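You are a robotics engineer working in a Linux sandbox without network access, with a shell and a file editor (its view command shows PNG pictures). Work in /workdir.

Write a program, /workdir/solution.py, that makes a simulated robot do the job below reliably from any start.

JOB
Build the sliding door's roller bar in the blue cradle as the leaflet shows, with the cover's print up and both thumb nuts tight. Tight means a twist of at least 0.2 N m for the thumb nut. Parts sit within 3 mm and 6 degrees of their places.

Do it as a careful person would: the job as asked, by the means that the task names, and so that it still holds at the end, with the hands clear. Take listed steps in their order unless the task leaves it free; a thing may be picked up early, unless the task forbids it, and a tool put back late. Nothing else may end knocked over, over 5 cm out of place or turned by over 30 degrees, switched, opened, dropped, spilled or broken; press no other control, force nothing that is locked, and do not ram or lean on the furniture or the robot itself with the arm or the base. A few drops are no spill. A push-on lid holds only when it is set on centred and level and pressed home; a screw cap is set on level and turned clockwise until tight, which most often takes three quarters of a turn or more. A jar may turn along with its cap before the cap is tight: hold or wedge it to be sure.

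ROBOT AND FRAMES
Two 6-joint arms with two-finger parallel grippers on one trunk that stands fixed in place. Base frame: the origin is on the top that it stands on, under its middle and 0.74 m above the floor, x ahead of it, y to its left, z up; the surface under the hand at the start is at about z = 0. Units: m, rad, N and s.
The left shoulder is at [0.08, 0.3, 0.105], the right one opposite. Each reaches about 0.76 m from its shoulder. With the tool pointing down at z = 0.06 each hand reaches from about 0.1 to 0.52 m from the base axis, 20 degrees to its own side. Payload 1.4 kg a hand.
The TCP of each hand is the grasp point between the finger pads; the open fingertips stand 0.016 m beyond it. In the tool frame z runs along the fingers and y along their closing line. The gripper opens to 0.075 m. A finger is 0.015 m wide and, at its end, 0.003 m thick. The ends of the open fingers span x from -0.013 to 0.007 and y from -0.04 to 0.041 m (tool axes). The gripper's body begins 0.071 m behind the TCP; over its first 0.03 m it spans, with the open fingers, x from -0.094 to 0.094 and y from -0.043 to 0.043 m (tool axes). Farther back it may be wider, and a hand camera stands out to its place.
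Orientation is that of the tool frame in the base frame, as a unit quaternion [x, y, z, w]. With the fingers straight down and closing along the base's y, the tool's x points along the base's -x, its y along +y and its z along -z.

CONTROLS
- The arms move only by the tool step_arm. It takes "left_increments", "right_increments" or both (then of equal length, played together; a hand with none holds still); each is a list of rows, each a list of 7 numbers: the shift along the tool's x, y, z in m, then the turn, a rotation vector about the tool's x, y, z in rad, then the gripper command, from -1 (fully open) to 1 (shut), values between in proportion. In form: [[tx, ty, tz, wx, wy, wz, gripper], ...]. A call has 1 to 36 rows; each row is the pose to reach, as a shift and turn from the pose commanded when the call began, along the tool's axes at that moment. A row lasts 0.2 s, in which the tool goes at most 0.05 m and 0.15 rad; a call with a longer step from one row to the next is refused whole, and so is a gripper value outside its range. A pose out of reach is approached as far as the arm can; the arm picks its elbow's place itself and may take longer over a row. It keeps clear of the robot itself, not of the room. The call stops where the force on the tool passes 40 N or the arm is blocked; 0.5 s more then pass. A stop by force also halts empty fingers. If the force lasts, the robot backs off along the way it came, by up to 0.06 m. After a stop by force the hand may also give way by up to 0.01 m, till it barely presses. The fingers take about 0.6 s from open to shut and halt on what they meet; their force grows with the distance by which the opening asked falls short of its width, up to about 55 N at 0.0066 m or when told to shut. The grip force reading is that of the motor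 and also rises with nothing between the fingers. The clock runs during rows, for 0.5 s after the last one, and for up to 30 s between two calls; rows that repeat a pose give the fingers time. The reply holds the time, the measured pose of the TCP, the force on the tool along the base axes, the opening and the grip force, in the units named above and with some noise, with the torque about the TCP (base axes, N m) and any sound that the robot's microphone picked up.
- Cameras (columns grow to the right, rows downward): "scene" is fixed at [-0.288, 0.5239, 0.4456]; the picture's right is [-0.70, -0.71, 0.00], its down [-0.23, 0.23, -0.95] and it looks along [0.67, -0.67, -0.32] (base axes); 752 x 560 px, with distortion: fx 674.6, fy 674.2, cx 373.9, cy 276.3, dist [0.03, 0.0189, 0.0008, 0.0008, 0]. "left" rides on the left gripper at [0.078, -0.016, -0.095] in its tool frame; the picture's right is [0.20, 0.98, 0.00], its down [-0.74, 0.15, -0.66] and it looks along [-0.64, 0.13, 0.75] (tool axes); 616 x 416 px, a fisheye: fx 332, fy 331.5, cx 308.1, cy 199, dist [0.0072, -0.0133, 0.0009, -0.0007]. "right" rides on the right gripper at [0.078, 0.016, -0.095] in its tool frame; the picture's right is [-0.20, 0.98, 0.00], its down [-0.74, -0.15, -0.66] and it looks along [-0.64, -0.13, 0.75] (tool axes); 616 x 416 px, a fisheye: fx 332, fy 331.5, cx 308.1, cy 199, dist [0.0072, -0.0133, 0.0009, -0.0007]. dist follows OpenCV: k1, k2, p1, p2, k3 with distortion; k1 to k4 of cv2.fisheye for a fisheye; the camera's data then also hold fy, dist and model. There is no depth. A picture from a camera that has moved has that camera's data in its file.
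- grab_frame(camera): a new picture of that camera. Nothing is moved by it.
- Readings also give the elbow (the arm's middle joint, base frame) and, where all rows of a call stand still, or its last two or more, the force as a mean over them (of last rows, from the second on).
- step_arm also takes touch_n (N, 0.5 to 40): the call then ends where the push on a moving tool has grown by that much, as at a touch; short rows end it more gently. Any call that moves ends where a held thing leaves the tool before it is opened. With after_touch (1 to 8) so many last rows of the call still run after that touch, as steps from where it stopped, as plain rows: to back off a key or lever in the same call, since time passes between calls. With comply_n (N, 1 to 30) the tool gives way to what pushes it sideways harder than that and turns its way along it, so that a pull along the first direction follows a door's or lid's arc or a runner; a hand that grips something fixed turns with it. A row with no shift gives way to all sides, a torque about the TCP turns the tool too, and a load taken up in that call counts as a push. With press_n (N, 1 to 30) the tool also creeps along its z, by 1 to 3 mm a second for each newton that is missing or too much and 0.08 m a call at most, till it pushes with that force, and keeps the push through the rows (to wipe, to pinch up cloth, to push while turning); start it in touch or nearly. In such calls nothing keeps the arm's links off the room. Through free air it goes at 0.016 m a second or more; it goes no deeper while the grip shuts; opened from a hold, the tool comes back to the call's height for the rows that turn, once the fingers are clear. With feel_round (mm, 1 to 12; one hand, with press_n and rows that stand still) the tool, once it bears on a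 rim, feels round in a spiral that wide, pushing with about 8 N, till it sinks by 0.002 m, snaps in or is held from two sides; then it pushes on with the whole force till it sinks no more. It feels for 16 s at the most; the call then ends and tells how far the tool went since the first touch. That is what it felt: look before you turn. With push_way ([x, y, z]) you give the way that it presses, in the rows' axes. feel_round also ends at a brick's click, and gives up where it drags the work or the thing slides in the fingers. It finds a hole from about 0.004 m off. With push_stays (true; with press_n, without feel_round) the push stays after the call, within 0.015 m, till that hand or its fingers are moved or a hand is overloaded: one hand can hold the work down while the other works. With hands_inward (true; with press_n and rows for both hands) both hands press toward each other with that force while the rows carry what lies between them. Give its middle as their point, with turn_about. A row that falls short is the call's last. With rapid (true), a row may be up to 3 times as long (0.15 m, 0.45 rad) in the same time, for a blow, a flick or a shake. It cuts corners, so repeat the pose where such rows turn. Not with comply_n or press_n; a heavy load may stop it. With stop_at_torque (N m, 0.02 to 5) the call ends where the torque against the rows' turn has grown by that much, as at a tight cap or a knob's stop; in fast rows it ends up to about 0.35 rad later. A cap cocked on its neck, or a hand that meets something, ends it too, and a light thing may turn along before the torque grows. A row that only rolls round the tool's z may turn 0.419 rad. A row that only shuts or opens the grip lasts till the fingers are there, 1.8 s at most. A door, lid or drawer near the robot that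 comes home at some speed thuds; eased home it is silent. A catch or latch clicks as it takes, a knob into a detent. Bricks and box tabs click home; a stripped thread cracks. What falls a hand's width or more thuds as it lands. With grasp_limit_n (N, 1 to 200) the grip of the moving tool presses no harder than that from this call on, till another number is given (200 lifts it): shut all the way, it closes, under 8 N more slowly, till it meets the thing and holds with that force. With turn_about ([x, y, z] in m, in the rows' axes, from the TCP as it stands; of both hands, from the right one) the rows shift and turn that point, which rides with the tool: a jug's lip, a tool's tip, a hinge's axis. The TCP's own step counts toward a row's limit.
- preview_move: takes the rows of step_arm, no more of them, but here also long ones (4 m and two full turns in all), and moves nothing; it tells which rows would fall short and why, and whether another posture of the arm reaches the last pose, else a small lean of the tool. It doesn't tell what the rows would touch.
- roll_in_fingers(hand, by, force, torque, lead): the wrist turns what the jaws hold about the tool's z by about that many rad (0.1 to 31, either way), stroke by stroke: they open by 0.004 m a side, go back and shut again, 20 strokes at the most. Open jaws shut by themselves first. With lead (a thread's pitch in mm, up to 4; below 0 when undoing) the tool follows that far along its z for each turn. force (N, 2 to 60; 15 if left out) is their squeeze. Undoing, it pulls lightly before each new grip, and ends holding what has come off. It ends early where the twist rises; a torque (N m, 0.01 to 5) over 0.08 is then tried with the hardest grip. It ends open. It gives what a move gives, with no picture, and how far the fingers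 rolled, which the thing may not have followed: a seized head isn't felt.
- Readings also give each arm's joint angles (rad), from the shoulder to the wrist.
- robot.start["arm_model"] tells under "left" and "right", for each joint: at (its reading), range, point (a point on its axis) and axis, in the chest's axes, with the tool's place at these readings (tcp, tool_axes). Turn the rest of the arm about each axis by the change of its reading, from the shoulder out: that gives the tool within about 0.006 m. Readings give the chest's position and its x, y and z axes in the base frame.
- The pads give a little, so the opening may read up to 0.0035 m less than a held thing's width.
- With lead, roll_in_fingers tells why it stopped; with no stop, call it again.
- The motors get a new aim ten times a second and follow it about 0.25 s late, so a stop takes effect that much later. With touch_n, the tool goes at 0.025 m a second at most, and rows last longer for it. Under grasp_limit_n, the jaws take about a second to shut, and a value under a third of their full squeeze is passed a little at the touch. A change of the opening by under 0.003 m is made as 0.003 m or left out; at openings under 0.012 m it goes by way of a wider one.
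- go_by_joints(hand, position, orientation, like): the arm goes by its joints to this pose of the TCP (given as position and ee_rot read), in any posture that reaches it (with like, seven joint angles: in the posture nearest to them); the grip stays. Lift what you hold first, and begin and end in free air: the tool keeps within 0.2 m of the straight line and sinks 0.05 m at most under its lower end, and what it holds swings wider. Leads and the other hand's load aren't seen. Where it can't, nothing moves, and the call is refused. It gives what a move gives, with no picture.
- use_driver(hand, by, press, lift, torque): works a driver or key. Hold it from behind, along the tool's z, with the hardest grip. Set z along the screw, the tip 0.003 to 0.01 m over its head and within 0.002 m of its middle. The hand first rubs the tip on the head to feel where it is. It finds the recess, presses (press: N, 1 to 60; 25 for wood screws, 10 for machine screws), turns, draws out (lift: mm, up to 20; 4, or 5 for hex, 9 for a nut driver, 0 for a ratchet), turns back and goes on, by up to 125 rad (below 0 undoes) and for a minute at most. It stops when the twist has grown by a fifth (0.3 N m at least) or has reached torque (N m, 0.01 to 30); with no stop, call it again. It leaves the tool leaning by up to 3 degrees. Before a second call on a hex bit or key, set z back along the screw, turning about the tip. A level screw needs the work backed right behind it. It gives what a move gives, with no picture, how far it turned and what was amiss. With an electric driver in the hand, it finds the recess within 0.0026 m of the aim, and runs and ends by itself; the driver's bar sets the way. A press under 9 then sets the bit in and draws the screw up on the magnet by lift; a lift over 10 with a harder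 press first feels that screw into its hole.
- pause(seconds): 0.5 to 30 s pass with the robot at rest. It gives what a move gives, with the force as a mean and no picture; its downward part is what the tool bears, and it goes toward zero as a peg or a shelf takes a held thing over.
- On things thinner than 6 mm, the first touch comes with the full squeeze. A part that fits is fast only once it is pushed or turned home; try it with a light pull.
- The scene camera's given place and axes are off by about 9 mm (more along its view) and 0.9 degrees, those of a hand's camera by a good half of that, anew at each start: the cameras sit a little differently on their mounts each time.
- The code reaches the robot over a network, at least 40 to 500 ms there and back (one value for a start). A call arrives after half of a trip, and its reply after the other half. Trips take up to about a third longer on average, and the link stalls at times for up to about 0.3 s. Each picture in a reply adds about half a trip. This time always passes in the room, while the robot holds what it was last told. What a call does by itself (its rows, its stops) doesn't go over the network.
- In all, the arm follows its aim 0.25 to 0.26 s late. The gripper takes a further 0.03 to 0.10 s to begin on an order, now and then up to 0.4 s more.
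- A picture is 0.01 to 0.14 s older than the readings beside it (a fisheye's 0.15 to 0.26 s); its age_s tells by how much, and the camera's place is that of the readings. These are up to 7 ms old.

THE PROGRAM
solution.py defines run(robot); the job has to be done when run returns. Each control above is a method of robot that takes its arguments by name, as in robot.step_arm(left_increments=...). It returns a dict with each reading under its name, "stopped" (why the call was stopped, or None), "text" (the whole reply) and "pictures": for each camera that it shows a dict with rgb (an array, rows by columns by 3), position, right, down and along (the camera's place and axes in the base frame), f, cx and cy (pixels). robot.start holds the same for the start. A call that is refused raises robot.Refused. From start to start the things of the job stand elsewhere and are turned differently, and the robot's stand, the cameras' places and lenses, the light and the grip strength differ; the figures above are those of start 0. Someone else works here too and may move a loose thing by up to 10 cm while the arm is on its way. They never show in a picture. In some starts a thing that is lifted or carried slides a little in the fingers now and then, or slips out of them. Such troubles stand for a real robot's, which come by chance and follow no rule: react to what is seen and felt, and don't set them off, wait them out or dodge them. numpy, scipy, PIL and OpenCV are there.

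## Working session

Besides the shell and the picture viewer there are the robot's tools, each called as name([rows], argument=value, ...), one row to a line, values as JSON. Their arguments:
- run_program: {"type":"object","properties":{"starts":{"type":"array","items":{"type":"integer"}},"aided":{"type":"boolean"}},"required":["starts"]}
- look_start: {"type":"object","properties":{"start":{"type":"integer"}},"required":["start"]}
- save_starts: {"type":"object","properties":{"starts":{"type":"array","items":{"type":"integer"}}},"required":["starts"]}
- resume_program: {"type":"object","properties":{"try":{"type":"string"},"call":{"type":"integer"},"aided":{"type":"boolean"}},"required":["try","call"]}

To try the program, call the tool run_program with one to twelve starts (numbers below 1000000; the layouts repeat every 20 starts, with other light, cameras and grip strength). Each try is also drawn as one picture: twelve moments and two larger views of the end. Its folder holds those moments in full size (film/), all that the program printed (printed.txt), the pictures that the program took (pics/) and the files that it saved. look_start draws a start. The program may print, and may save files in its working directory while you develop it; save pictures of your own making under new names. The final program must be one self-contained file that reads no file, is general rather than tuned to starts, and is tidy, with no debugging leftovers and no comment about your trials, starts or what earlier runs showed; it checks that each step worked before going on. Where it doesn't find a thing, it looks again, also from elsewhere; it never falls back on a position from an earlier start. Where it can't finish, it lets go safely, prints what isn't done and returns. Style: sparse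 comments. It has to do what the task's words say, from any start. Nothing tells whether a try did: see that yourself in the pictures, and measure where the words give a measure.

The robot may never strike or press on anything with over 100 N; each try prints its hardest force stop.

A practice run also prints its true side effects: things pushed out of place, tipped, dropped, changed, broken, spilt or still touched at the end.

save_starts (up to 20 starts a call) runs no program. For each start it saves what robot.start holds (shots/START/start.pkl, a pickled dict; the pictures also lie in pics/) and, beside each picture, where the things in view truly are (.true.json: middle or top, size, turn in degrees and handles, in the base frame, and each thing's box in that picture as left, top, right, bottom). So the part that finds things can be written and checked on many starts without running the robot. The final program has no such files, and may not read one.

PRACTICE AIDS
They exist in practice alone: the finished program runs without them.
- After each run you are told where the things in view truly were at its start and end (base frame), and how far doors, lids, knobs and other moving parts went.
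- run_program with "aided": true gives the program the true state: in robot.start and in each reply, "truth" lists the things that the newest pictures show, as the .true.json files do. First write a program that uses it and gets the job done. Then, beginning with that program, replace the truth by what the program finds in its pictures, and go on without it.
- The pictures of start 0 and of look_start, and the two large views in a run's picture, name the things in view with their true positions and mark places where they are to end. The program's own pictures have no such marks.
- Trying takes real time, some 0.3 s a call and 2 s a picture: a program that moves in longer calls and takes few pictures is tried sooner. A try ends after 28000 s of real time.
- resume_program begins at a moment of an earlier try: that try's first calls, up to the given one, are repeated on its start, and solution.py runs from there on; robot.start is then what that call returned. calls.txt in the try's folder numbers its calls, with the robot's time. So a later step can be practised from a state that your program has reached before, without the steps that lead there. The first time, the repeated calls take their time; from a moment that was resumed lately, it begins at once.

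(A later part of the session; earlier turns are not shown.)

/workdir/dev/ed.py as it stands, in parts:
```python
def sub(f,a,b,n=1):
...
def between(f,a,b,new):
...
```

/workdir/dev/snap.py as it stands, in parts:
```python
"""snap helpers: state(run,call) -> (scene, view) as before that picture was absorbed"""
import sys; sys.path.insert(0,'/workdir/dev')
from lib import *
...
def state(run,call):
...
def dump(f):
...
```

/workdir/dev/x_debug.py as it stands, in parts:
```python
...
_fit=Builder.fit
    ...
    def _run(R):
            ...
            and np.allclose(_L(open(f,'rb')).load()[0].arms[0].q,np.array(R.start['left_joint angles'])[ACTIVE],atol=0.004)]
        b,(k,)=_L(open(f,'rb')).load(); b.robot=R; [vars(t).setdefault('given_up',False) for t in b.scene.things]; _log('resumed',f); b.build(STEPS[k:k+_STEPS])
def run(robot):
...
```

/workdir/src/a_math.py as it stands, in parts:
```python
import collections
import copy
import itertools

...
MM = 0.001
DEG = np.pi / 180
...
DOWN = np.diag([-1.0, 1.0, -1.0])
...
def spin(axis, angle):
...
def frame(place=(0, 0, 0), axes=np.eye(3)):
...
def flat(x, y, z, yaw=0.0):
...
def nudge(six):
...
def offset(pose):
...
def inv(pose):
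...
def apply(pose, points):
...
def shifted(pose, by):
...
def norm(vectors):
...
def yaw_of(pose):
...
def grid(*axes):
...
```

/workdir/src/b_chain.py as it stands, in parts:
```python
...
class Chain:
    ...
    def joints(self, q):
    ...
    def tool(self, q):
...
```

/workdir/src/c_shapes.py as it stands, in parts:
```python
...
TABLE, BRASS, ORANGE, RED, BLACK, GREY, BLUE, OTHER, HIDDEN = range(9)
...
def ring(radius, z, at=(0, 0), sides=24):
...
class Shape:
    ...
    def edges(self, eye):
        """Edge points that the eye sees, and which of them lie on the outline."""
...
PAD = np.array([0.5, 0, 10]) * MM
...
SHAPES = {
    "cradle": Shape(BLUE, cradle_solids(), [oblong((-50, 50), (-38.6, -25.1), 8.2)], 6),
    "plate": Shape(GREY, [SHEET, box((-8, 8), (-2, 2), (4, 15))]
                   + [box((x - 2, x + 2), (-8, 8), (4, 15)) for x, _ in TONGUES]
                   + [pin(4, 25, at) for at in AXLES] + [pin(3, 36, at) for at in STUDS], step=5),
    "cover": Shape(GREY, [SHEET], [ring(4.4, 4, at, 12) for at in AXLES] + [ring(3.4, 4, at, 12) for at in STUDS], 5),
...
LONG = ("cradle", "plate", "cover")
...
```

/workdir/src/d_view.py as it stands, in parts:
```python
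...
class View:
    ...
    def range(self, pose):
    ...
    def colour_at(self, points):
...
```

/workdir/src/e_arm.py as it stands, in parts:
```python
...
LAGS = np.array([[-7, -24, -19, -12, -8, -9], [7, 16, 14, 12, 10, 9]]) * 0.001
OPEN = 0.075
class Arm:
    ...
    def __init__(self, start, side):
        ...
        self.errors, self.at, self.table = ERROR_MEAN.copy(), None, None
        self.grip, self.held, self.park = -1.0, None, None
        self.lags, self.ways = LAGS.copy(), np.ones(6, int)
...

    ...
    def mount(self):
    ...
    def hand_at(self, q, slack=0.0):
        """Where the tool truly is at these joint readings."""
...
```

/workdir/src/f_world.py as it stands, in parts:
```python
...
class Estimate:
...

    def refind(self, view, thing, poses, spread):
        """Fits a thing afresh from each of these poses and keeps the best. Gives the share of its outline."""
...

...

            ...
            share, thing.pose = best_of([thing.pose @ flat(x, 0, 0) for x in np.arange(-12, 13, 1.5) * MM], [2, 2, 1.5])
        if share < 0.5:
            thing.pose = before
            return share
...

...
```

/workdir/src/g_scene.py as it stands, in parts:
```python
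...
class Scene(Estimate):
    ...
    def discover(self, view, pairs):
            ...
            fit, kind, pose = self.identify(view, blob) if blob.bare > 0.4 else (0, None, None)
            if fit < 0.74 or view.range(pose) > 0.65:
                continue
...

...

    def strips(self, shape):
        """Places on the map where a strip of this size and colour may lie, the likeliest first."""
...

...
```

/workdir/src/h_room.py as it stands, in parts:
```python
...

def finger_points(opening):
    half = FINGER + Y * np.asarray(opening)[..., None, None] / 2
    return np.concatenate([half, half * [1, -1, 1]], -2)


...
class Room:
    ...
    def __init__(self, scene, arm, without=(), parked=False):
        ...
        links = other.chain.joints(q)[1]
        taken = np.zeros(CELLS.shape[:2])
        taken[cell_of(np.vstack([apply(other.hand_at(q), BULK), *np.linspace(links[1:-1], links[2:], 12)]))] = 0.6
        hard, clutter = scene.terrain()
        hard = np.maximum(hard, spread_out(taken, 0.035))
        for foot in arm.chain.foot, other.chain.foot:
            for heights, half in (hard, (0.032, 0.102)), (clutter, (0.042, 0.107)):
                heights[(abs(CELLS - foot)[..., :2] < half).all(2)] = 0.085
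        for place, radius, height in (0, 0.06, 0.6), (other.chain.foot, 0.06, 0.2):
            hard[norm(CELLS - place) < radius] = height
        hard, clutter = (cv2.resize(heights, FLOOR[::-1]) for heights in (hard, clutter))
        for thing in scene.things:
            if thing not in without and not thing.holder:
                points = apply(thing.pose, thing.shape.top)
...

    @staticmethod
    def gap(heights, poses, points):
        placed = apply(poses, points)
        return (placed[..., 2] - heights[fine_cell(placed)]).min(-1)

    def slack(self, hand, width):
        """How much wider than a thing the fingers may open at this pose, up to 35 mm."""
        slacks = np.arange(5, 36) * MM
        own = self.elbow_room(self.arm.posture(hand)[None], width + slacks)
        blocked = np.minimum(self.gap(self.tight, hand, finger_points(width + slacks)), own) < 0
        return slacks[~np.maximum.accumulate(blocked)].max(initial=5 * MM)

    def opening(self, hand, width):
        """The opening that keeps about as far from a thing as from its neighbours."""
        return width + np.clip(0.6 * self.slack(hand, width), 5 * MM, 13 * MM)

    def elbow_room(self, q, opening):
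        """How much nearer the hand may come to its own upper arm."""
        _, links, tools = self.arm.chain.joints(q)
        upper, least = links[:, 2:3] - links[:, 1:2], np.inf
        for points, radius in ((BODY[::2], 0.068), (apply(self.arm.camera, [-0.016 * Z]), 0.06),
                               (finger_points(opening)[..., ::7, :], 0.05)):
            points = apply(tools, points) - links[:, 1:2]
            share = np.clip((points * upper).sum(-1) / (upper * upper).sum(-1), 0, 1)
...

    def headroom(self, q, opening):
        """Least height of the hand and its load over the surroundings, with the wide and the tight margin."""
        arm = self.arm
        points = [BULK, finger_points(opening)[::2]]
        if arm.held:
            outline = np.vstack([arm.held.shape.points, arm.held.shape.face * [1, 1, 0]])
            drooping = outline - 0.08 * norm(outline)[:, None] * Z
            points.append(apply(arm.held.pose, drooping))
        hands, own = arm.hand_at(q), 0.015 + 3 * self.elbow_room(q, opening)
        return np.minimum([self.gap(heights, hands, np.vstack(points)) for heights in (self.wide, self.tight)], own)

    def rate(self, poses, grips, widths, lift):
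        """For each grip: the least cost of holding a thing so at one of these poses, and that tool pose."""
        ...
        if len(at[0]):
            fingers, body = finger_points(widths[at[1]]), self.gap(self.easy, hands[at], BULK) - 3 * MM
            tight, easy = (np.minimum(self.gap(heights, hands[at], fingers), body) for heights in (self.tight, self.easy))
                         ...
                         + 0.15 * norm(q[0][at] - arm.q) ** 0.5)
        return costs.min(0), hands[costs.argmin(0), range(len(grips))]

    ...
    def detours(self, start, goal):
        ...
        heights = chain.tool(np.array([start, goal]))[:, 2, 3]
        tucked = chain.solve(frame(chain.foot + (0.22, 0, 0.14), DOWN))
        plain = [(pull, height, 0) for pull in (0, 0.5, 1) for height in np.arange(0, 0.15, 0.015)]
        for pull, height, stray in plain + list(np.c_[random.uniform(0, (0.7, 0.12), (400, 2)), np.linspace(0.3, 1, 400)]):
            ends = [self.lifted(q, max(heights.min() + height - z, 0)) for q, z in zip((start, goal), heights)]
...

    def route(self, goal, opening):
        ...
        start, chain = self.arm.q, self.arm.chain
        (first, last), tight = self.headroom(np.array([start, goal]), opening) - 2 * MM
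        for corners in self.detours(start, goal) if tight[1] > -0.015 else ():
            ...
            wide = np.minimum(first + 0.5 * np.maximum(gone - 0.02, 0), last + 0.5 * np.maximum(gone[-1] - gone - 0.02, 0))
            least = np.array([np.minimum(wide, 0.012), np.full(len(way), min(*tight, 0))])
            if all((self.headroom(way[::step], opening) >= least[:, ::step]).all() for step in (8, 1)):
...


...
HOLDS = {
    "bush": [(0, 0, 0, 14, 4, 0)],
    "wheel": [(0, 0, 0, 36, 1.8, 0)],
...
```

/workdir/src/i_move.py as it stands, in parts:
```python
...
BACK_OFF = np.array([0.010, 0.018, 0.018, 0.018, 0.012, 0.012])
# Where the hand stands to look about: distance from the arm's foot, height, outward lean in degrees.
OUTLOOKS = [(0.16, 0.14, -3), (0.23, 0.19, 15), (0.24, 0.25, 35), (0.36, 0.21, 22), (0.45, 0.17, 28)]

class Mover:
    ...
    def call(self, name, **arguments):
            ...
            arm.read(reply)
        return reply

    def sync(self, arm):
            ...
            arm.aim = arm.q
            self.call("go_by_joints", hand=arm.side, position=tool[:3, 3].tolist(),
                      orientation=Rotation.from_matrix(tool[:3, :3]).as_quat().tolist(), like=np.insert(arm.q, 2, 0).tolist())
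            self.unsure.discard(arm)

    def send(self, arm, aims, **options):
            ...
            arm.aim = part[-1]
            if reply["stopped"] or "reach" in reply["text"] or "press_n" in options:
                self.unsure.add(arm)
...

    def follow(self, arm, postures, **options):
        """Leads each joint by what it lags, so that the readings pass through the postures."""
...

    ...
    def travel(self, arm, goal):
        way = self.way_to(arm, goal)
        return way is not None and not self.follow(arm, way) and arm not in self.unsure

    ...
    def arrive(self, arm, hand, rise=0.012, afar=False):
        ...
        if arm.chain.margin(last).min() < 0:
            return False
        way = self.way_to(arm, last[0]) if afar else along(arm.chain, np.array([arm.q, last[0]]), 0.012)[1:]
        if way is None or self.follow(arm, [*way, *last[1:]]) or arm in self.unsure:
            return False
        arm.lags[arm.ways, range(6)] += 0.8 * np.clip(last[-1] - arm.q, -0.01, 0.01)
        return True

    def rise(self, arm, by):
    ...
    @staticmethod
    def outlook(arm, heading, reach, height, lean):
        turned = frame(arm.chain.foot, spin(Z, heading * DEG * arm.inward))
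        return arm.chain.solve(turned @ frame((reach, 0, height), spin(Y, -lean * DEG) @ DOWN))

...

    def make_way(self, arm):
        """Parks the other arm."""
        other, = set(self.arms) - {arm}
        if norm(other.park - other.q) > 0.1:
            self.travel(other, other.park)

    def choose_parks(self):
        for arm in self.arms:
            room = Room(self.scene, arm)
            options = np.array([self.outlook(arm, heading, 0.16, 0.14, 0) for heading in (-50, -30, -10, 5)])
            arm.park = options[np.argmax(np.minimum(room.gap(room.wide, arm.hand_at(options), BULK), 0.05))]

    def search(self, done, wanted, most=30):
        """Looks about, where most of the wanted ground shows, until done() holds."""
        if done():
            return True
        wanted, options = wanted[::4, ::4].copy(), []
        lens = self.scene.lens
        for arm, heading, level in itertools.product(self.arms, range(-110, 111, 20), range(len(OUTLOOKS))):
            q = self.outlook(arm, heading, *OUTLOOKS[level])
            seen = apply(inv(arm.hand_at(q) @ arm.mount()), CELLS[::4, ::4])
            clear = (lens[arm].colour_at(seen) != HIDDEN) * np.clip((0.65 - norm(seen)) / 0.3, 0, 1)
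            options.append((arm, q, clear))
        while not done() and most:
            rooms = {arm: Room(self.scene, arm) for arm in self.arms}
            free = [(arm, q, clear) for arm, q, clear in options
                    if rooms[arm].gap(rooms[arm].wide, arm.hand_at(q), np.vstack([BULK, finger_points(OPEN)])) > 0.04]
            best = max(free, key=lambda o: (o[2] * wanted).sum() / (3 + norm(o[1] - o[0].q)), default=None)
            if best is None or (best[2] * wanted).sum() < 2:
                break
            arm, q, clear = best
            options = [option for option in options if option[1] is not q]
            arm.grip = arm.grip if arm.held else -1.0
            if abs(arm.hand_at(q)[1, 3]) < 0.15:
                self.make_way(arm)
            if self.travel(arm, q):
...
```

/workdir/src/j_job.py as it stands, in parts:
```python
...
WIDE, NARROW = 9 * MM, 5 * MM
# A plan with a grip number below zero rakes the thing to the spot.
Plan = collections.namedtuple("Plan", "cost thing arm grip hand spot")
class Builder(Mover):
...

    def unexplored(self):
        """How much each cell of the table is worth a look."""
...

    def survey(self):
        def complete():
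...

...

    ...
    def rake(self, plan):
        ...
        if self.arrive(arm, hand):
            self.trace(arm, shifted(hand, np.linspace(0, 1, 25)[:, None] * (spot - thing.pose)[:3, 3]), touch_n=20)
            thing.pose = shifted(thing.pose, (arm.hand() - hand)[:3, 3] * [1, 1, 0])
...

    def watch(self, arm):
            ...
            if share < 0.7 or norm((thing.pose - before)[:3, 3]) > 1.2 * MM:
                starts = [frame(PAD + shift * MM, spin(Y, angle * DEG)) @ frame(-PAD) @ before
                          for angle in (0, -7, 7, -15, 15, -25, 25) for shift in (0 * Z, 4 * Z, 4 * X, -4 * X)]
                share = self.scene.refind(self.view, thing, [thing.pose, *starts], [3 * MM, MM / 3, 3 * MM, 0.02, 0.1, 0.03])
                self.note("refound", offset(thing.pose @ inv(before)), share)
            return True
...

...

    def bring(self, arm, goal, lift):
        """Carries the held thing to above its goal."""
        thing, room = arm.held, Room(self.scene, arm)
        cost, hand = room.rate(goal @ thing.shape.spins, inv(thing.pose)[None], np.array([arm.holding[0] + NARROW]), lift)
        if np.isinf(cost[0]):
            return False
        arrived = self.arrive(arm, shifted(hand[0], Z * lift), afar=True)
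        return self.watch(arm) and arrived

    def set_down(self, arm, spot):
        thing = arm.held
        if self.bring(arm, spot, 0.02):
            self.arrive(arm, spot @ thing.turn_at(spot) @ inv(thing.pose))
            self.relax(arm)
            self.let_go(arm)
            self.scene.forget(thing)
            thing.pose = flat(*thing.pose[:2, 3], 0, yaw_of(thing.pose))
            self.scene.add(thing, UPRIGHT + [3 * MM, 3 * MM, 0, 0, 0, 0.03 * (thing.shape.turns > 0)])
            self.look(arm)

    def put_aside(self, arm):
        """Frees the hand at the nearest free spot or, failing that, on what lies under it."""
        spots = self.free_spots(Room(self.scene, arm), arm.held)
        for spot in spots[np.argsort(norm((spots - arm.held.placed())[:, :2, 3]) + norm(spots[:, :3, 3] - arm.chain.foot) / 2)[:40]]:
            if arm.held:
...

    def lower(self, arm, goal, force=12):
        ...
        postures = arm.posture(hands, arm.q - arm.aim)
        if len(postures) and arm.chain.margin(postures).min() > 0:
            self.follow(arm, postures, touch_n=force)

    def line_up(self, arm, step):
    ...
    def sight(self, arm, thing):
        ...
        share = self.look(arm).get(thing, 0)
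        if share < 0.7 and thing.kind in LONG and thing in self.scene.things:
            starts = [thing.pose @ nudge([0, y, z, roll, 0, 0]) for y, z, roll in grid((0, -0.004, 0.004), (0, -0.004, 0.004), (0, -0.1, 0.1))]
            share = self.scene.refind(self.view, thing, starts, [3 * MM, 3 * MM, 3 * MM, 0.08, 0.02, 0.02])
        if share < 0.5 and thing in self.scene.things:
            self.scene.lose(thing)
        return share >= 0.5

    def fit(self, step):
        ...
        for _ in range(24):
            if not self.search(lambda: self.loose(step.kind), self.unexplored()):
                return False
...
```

View /tmp/m.png

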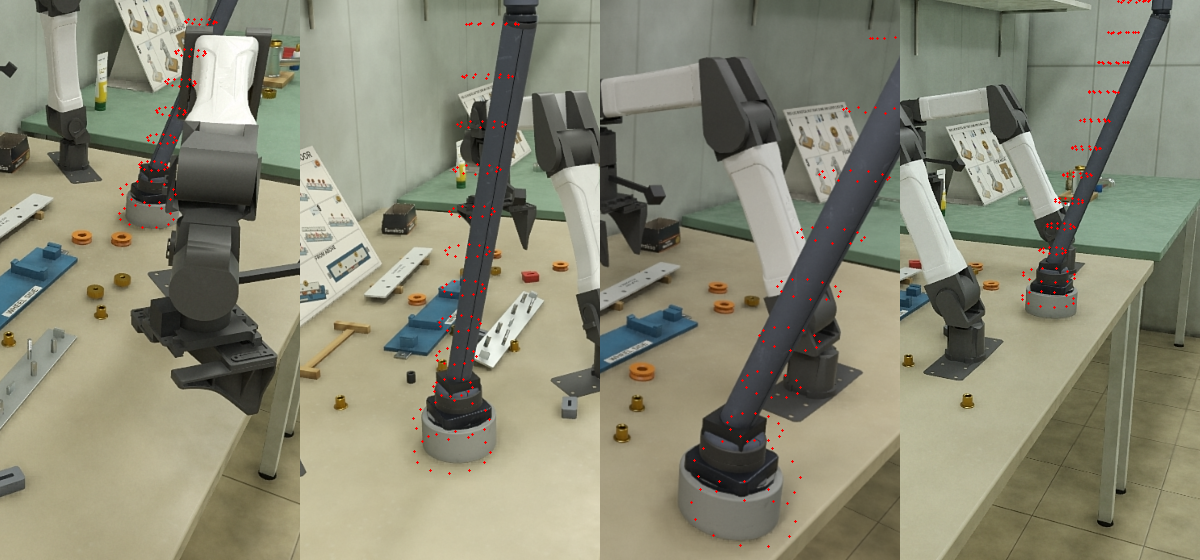

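```bash
cd /workdir && cp -r src /tmp/src_027 && cat > /tmp/e.py <<'EOF'
import sys; sys.path.insert(0,'/workdir/dev')
from ed import *
# ---- room
between('h_room.py','        taken = np.zeros(CELLS.shape[:2])','        hard, clutter = (cv2.resize','''        hard, clutter = scene.terrain()
        for points, margin in (apply(other.hand_at(q), BULK), 0.035), (np.linspace(links[:-1], links[1:], 12), 0.06):
            taken = np.zeros(CELLS.shape[:2])
            taken[cell_of(points)] = 0.6
            hard = np.maximum(hard, spread_out(taken, margin))
        for foot in arm.chain.foot, other.chain.foot:
            for heights, half in (hard, (0.032, 0.102)), (clutter, (0.042, 0.107)):
                np.maximum(heights, 0.085 * (abs(CELLS - foot)[..., :2] < half).all(2), heights)
        hard, self.fence = np.maximum(hard, TRUNK).astype(np.float32), scene.fence()
''')
sub('h_room.py','''

def finger_points''','''SLEEVE = ring(45, -35, sides=8)
TRUNK = np.maximum(0.12 * (norm(CELLS) < 0.05),
                   (0.17 - 2.8 * CELLS[..., 0]) * (abs(CELLS - (-0.1, 0, 0)) < (0.125, 0.028, 1)).all(2))


def finger_points''')
sub('h_room.py','''15)])
SLEEVE''','''15)])
SLEEVE''')
between('h_room.py','    @staticmethod\n    def gap','    def slack','''    @staticmethod
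    def over(heights, points):
        return (points[..., 2] - heights[fine_cell(points)]).min(-1)

    def gap(self, heights, poses, points):
        return self.over(heights, apply(poses, points))

    def bulk(self, q):
        """Points about the hand, the wrist and the forearm, for each posture."""
        links = self.arm.chain.joints(q)[1]
        sleeve = np.concatenate([links[:, 2:5], links[:, 2:4].mean(1)[:, None]], 1)[:, :, None] + SLEEVE
        return np.concatenate([apply(self.arm.hand_at(q), BULK), sleeve.reshape(len(q), -1, 3)], 1)

    def inside(self, points):
        """How far the points keep within the table's edges."""
        return -(points[..., :2] @ self.fence[:, :2].T + self.fence[:, 2]).max((-1, -2))

    def airy(self, q):
        """Which postures are well clear of everything."""
        points = np.concatenate([self.bulk(q), apply(self.arm.hand_at(q), finger_points(OPEN)[::7])], 1)
        return (self.over(self.wide, points) > 0.02) & (self.inside(points) > 0.02) & (self.elbow_room(q, OPEN) > 0)

''')
between('h_room.py','    def headroom','    def rate','''    def headroom(self, q, opening):
        """Room for the arm and its load: above the wide map, above the tight one, and within the table's edges."""
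        arm, points = self.arm, finger_points(opening)[::2]
        if arm.held:
            outline = np.vstack([arm.held.shape.points, arm.held.shape.face * [1, 1, 0]])
            points = np.vstack([points, apply(arm.held.pose, outline - 0.08 * norm(outline)[:, None] * Z)])
        points = np.concatenate([self.bulk(q), apply(arm.hand_at(q), points)], 1)
        own = 0.015 + 3 * self.elbow_room(q, opening)
        return np.minimum([self.over(self.wide, points), self.over(self.tight, points), self.inside(points[:, ::3])], own)

''')
between('h_room.py','            fingers, body = finger_points(widths','        return costs.min(0)','''            low, high, fingers = q[0][at], q[1][at], apply(hands[at], finger_points(widths[at[1]]))
            bulk = self.bulk(low)
            body = np.minimum(self.over(self.easy, bulk) - 3 * MM, self.over(self.wide, self.bulk(high)) - 0.014)
            tight, easy = (np.minimum(self.over(heights, fingers), body) for heights in (self.tight, self.easy))
            own = np.minimum(*[self.elbow_room(postures, widths[at[1]]) for postures in (low, high)])
            costs[at] = (np.where(np.minimum(tight, own) > 0, 0, np.inf) + 3 * np.clip(-easy / (4 * MM), 0, 1)
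                         + 4 * np.clip(1 - own / 0.02, 0, 1) + 4 * np.clip(1 - self.inside(bulk[:, ::3]) / 0.02, 0, 1)
                         + 0.1 / margin[at] + 0.2 * low[:, 5] ** 2 + 0.15 * norm(low - arm.q) ** 0.5)
''')
sub('h_room.py','(0.22, 0, 0.14), DOWN','(0.17, 0, 0.13), DOWN')
sub('h_room.py','for pull in (0, 0.5, 1)','for pull in (0, 0.4, 0.7, 1)')
sub('h_room.py','random.uniform(0, (0.7, 0.12)','random.uniform(0, (1, 0.12)')
sub('h_room.py','(first, last), tight = self','(first, last), tight, inside = self')
sub('h_room.py','''least = np.array([np.minimum(wide, 0.012), np.full(len(way), min(*tight, 0))])''','''least = np.array(np.broadcast_arrays(np.minimum(wide, 0.012), min(*tight, 0), min(*inside - 0.01, 0.01)))''')
# ---- scene
sub('g_scene.py','    def strips(self, shape):','''    def fence(self):
        """Lines around the table, as far as it was seen. Beyond them there may be a wall."""
        table = self.trodden | (self.votes[..., TABLE] > 0.6 * self.votes.sum(2))
        table = cv2.morphologyEx(table.astype(np.uint8), cv2.MORPH_OPEN, np.ones((9, 9)))
        outline = max(cv2.findContours(table, cv2.RETR_EXTERNAL, cv2.CHAIN_APPROX_SIMPLE)[0], key=cv2.contourArea)
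        column, row = cv2.approxPolyDP(cv2.convexHull(outline), 1.5, True)[:, 0].T
        return ConvexHull(CELLS[row, column, :2]).equations

    def strips(self, shape):''')
sub('g_scene.py','if fit < 0.74 or view.range(pose) > 0.65:','if fit < 0.78 - 1.5 / blob.area ** 0.5 or view.range(pose) > 0.65:')
# ---- moves
sub('i_move.py','''            self.call("go_by_joints", hand=arm.side, position=tool[:3, 3].tolist(),
                      orientation=Rotation.from_matrix(tool[:3, :3]).as_quat().tolist(), like=np.insert(arm.q, 2, 0).tolist())
            self.unsure.discard(arm)''','''            with contextlib.suppress(self.robot.Refused):
                self.call("go_by_joints", hand=arm.side, position=tool[:3, 3].tolist(),
                          orientation=Rotation.from_matrix(tool[:3, :3]).as_quat().tolist(),
                          like=np.insert(arm.q, 2, 0).tolist())
                self.unsure.discard(arm)''')
sub('a_math.py','import copy\n','import contextlib\nimport copy\n')
between('i_move.py','            if reply["stopped"] or "reach"','    def follow','''            if reply["stopped"] or "reach" in reply["text"]:
                self.unsure = set(self.arms)
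                dense = along(arm.chain, part, MM)
                nearest = dense[norm(arm.chain.tool(dense)[:, :3, 3] - arm.chain.tool(arm.q)[:3, 3]).argmin()]
                arm.aim = nearest if "row's line" in reply["text"] else arm.q
                return reply["stopped"] or "out of reach"

''')
sub('i_move.py','not self.follow(arm, way) and arm not in self.unsure','not self.follow(arm, way)')
sub('i_move.py',''' or arm in self.unsure:
            return False
        arm.lags[arm.ways, range(6)] += 0.8 * np.clip(last[-1] - arm.q, -0.01, 0.01)
''',''':
            return False
        arm.lags[arm.ways, range(6)] += 0.8 * np.clip(last[-1] - arm.q, -0.01, 0.01)
        arm.lags = np.clip(arm.lags, LAGS - 0.018, LAGS + 0.018)
        if abs(last[-1] - arm.q).max() > 0.02:
            self.unsure.add(arm)
''')
sub('i_move.py','''# Where the hand stands to look about: distance from the arm's foot, height, outward lean in degrees.
OUTLOOKS = [(0.16, 0.14, -3), (0.23, 0.19, 15), (0.24, 0.25, 35), (0.36, 0.21, 22), (0.45, 0.17, 28)]''','''# Where the hand stands to look about: distance from the arm's foot, height, outward lean and roll in degrees.
OUTLOOKS = [(0.16, 0.14, -3), (0.23, 0.19, 15), (0.24, 0.25, 35), (0.36, 0.21, 22), (0.45, 0.17, 28),
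            (0.18, 0.13, -5, 100), (0.18, 0.13, -5, -100)]''')
sub('i_move.py','''heading, reach, height, lean):''','''heading, reach, height, lean, roll=0):''')
sub('i_move.py','''spin(Y, -lean * DEG) @ DOWN))''','''spin(Y, -lean * DEG) @ DOWN @ spin(Z, roll * DEG)))''')
between('i_move.py','    def make_way','    def search','''    def make_way(self, arm):
        """Parks the other arm."""
        other, = set(self.arms) - {arm}
        if norm(other.park - other.q) > 0.1 and not self.travel(other, other.park) and other in self.unsure:
            other.headings = [heading for heading in other.headings if heading > other.parked_at] or [20]
            self.choose_parks()

    def choose_parks(self):
        """Each arm parks drawn in, turned as far outward as there is room for."""
        for arm in self.arms:
            options = np.array([self.outlook(arm, heading, 0.16, 0.14, 0) for heading in arm.headings])
            free = np.r_[Room(self.scene, arm).airy(options)[:-1], True].argmax()
            arm.park, arm.headings = options[free], arm.headings[free:]

''')
sub('i_move.py','''other.headings = [heading for heading in other.headings if heading > other.parked_at] or [20]''','''other.headings = other.headings[1:] or other.headings''')
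sub('e_arm.py','self.grip, self.held, self.park = -1.0, None, None','self.grip, self.held, self.holding = -1.0, None, None\n        self.park, self.headings = None, [-50, -30, -15, 0, 12]')
between('i_move.py','        wanted, options = wanted[::4','            arm.grip = arm.grip if arm.held','''        wanted, options = wanted[::4, ::4].copy(), []
        for arm, heading, level in itertools.product(self.arms, range(-110, 111, 20), OUTLOOKS):
            q = self.outlook(arm, heading, *level)
            seen = apply(inv(arm.hand_at(q) @ arm.mount()), CELLS[::4, ::4])
            clear = cv2.erode(np.uint8(self.scene.lens[arm].colour_at(seen) != HIDDEN), np.ones((3, 3)))
            options.append((arm, q, clear * np.clip((0.65 - norm(seen)) / 0.3, 0, 1)))
        while not done() and most:
            rooms = {arm: Room(self.scene, arm, parked=True) for arm in self.arms}
            free = [(arm, q, clear) for arm, q, clear in options if rooms[arm].airy(q[None])[0]]
            best = max(free, key=lambda o: (o[2] * wanted).sum() / (3 + norm(o[1] - o[0].q)), default=None)
            if best is None or (best[2] * wanted).sum() < 0.5:
                break
            arm, q, clear = best
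            options = [option for option in options if option[1] is not q]
''')
sub('i_move.py','''            if abs(arm.hand_at(q)[1, 3]) < 0.15:
                self.make_way(arm)''','''            if not Room(self.scene, arm).airy(q[None])[0] or abs(arm.hand_at(q)[1, 3]) < 0.15:
                self.make_way(arm)''')
# ---- job
sub('h_room.py','"bush": [(0, 0, 0, 14, 4, 0)]','"bush": [(0, 0, 0, 14, 5.8, 0)]')
between('j_job.py','    def unexplored','    def survey','''    def unexplored(self, kind=None):
        """How much each cell of the table is worth a look: if it is little seen, or has shown this kind's colour."""
        reach, votes = np.min([norm(CELLS - arm.chain.foot) for arm in self.arms], 0), self.scene.votes
        cradles = self.scene.all("cradle")
        if not cradles:
            return 1.0 * (reach < 0.6)
        along_it, behind = np.moveaxis(apply(inv(cradles[0].pose), CELLS), 2, 0)[:2]
        worth = 0.1 + 0.3 ** votes.sum(2)
        if kind:
            hints = (votes[..., SHAPES[kind].colour] > 0.25 * votes.sum(2)) & (self.scene.terrain()[0] == 0)
            worth += 2 * spread_out(hints, 0.015)
        return (reach < 0.8) * (abs(along_it) < 0.65) * (abs(behind) < 0.35) * worth

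''')
sub('j_job.py','self.loose(step.kind), self.unexplored()):','self.loose(step.kind), self.unexplored(step.kind)):')
sub('j_job.py','''            self.trace(arm, shifted(hand, np.linspace(0, 1, 25)[:, None] * (spot - thing.pose)[:3, 3]), touch_n=20)''','''            share = np.linspace(-0.15, 1, 30)[:, None]
            way = np.maximum(share, 0) * (spot - thing.pose)[:3, 3] - np.minimum(1 + share / 0.15, 1) * Z * 4.5 * MM
            self.trace(arm, shifted(hand, way), touch_n=20)''')
between('j_job.py','                starts = [frame(PAD + shift','                self.note("refound"','''                starts = [*(SLIDES[NEAR_SLIDES] @ before), *self.scene.likeliest(self.view, thing, SLIDES @ before)]
                share = self.scene.refind(self.view, thing, [thing.pose, *starts], [3 * MM, MM / 3, 3 * MM, 0.02, 0.1, 0.03])
''')
sub('j_job.py','# A plan with a grip','''# Ways in which a thing may slide between the fingers: along the tool's x and z, and turned about the closing line.
SLIDING = grid(np.arange(-16, 17, 2) * MM, np.arange(-12, 13, 2) * MM, np.arange(-40, 41, 8) * DEG)
SLIDES = frame(PAD + SLIDING[:, :2] @ [X, Z], spin(Y, SLIDING[:, 2])) @ frame(-PAD)
NEAR_SLIDES = np.isin(np.round(abs(SLIDING[:, :2]).max(1) + norm(SLIDING[:, :2]), 4), (0, 0.008)) & (abs(SLIDING[:, 2]) < 0.45)
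# A plan with a grip''')
sub('f_world.py','    def refind(self','''    @staticmethod
    def likeliest(view, thing, poses):
        """Of these poses of a held thing, the few at which its colour shows best."""
        colours = view.colour_at(apply(inv(view.arm.mount()) @ poses, np.vstack([thing.shape.points[::3], thing.shape.face])))
        return poses[np.argsort((colours == TABLE).sum(1) - (colours == thing.shape.colour).sum(1))[:12]]

    def refind(self''')
sub('f_world.py','''        if share < 0.5:
            thing.pose = before''','''        if share < 0.58:
            thing.pose = before''')
between('j_job.py','    def bring(self','    def put_aside','''    def bring(self, arm, goal, lift):
        """Carries the held thing to above its goal, and sets it right again if it has slid on the way."""
        thing = arm.held
        for _ in range(3):
            grip, width = inv(thing.pose)[None], np.array([arm.holding[0] + NARROW])
            cost, hand = Room(self.scene, arm).rate(goal @ thing.shape.spins, grip, width, lift)
            arrived = np.isfinite(cost[0]) and self.arrive(arm, shifted(hand[0], Z * lift), afar=True)
            if not (self.watch(arm) and arrived):
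                return False
            if (abs(offset(grip[0] @ thing.pose)) < [5 * MM] * 3 + [0.15] * 3).all():
                break
        return True

    def set_down(self, arm, spot):
        thing = arm.held
        if self.bring(arm, spot, 0.02) and self.lower(arm, spot, 8):
            self.relax(arm)
            self.let_go(arm)
            self.scene.forget(thing)
            thing.pose = flat(*thing.pose[:2, 3], 0, yaw_of(thing.pose))
            self.scene.add(thing, UPRIGHT + [3 * MM, 3 * MM, 0, 0, 0, 0.03 * (thing.shape.turns > 0)])
            self.look(arm)

''')
sub('j_job.py','''        if len(postures) and arm.chain.margin(postures).min() > 0:
            self.follow(arm, postures, touch_n=force)''','''        if len(postures) and arm.chain.margin(postures).min() > 0:
            self.follow(arm, postures, touch_n=force)
            return True''')
between('j_job.py','        if share < 0.7 and thing.kind in LONG and','        if share < 0.5 and thing in','''        if share < 0.7 and thing in self.scene.things:
            three = np.array([0, -1, 1])
            if thing.kind in LONG:
                starts = [thing.pose @ nudge([0, *way, 0, 0]) for way in grid(4 * MM * three, 4 * MM * three, 0.1 * three)]
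                spread = [3 * MM, 3 * MM, 3 * MM, 0.08, 0.02, 0.02]
            else:
                starts = shifted(thing.pose, grid(three, three, [0]) * 7 * MM)
                spread = UPRIGHT + [4 * MM, 4 * MM, 0, 0, 0, 0.2 * (thing.shape.turns > 0)]
            share = self.scene.refind(self.view, thing, starts, spread)
''')
sub('j_job.py','''        if share < 0.5 and thing in self.scene.things:
            self.scene.lose(thing)
        return share >= 0.5''','''        if share < 0.58 and thing in self.scene.things:
            self.scene.lose(thing)
        return share >= 0.58''')
sub('/workdir/dev/snap.py',"    return r\ndef overlay","    for a in r[0].arms: vars(a).setdefault('headings',[-50,-30,-15,0,12])\n    return r\ndef overlay")
sub('/workdir/dev/x_debug.py',"[vars(t).setdefault('given_up',False) for t in b.scene.things];","[vars(t).setdefault('given_up',False) for t in b.scene.things]; [vars(a).setdefault('headings',[-50,-30,-15,0,12]) for a in b.arms];")
EOF
python3 /tmp/e.py && cat > /tmp/t.py <<'EOF'
import sys; sys.path.insert(0,'/workdir/dev')
from snap import *
print(NEAR_SLIDES.sum())
b,(arm,hand)=dump('runs/027_start47/dump_369_arrive.pkl'); t=time.time(); R=Room(b.scene,arm); print('room',time.time()-t,len(R.fence))
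last=b.descent(arm,hand,0.012); c=R.route(last[0],0.052); print(c,time.time()-t)
for f in sorted(glob.glob('runs/02[07]_start*')):
    d=sorted(glob.glob(f+'/dump_*_fit.pkl'),key=os.path.getmtime)[0]; b,_=dump(d); b.choose_parks(); 
    print(f[5:],[(a.headings[0],round(float(Room(b.scene,a).inside(Room(b.scene,a).bulk(a.park[None]))[0]),3)) for a in b.arms],end=' ')
    t=time.time(); p=b.plan(STEPS[0]); print('plate %.1f'%p.cost,p.grip,'%.1fs'%(time.time()-t))
W,v=state('runs/027_start58',135); t=v.arm.held; before=t.pose; W.absorb(v); t0=time.time()
starts=[*(SLIDES[NEAR_SLIDES]@before),*W.likeliest(v,t,SLIDES@before)]
print(W.refind(v,t,[t.pose,*starts],[3*MM,MM/3,3*MM,0.02,0.1,0.03]),offset(t.pose@inv(before))*U,time.time()-t0)
EOF
OMP_NUM_THREADS=1 python3 /tmp/t.py
```

```text
35
room 0.02809929847717285 13
[[ 0.85  0.26  1.62  1.2   1.44 -1.53]
 [ 0.85  0.26  1.62  1.2   1.44 -1.53]
 [ 1.08 -0.23  1.89  1.39  1.56 -1.57]
 [ 2.45 -0.35  2.06  1.5   1.58 -0.56]
 [ 2.28  0.01  2.09  1.32  1.63 -0.26]
 [ 2.28  0.02  2.12  1.28  1.63 -0.26]] 0.8852605819702148
020_start40 [(-50, 0.036), (-50, 0.247)] plate 9.4 7 0.2s
020_start42 [(-50, 0.153), (-50, 0.146)] plate 4.2 3 0.1s
020_start43 [(-50, 0.038), (-50, 0.23)] plate 8.2 6 0.1s
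020_start44 [(-50, 0.087), (-50, 0.11)] plate 4.9 3 0.1s
020_start45 [(-50, 0.148), (-50, 0.175)] plate 13.6 26 0.2s
020_start46 [(-15, 0.076), (-50, 0.182)] plate 5.8 2 0.1s
020_start50 [(-50, 0.244), (-50, 0.028)] plate 5.4 13 0.1s
020_start52 [(-50, 0.185), (-50, 0.062)] plate 17.9 29 0.2s
020_start53 [(-50, 0.1), (-50, 0.197)] plate 5.8 15 0.1s
020_start57 [(-50, 0.105), (-50, 0.064)] plate 13.7 -1 1.0s
027_start41 [(-50, 0.159), (-50, 0.078)] plate 12.0 29 0.5s
027_start47 [(-50, 0.056), (-50, 0.192)] plate 4.9 13 0.1s
027_start48 [(-30, 0.023), (-50, 0.189)] plate 4.6 3 0.1s
027_start49 [(-50, 0.136), (0, 0.051)] plate 4.1 13 0.1s
027_start51 [(-50, 0.061), (-50, 0.148)] plate 8.6 3 0.3s
027_start54 [(-50, 0.15), (-50, 0.217)] plate 12.8 25 0.2s
027_start55 [(-50, 0.211), (-50, 0.023)] plate 16.8 23 0.2s
027_start56 [(-50, 0.063), (-50, 0.149)] plate 8.2 14 0.3s
027_start58 [(-50, 0.058), (-50, 0.146)] plate 6.0 3 0.1s
027_start59 [(-50, 0.086), (-50, 0.133)] plate 6.8 3 0.1s
1.0 [-10.79   0.14  -2.44   0.39  -1.37  -0.46] 1.5814285278320312
```

```bash
cd /workdir; ls; ls src dev; wc -l src/*
```

```text
__pycache__
dev
pics
runs
shots
solution.py
src
start0
dev:
ba.pkl
ba.py
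boxpose.py
br.sh
build.py
cal.py
close.py
col.py
data.py
ed.py
exlib.py
fing.py
fing2.py
fing3.py
geo.py
km.py
km2.py
lib.py
mk.sh
models.py
mont.py
moves.py
nut.py
plot.py
rec.py
rect.py
rel.py
replay.py
rough.py
rough_005_start18.pkl
rough_005_start38.pkl
shp.py
snap.py
t1.py
t10.py
t11.py
t12.py
t13.py
t14.py
t15.py
t16.py
t17.py
t18.py
t19.py
t2.py
t20.py
t21.py
t22.py
t23.py
t24.py
t25.py
t26.py
t27.py
t28.py
t29.py
t3.py
t30.py
t31.py
t32.py
t33.py
t34.py
t35.py
t36.py
t37.py
t4.py
t5.py
t6.py
t7.py
t8.py
t9.py
tk.py
tl.sh
tr.py
x_debug.py
x_prev.py
x_prev2.py
x_prev3.py
x_survey.py

src:
a_math.py
b_chain.py
c_shapes.py
d_view.py
e_arm.py
f_world.py
g_scene.py
h_room.py
i_move.py
j_job.py
   91 src/a_math.py
   71 src/b_chain.py
  133 src/c_shapes.py
  148 src/d_view.py
   64 src/e_arm.py
  291 src/f_world.py
  249 src/g_scene.py
  225 src/h_room.py
  199 src/i_move.py
  409 src/j_job.py
 1880 total
```

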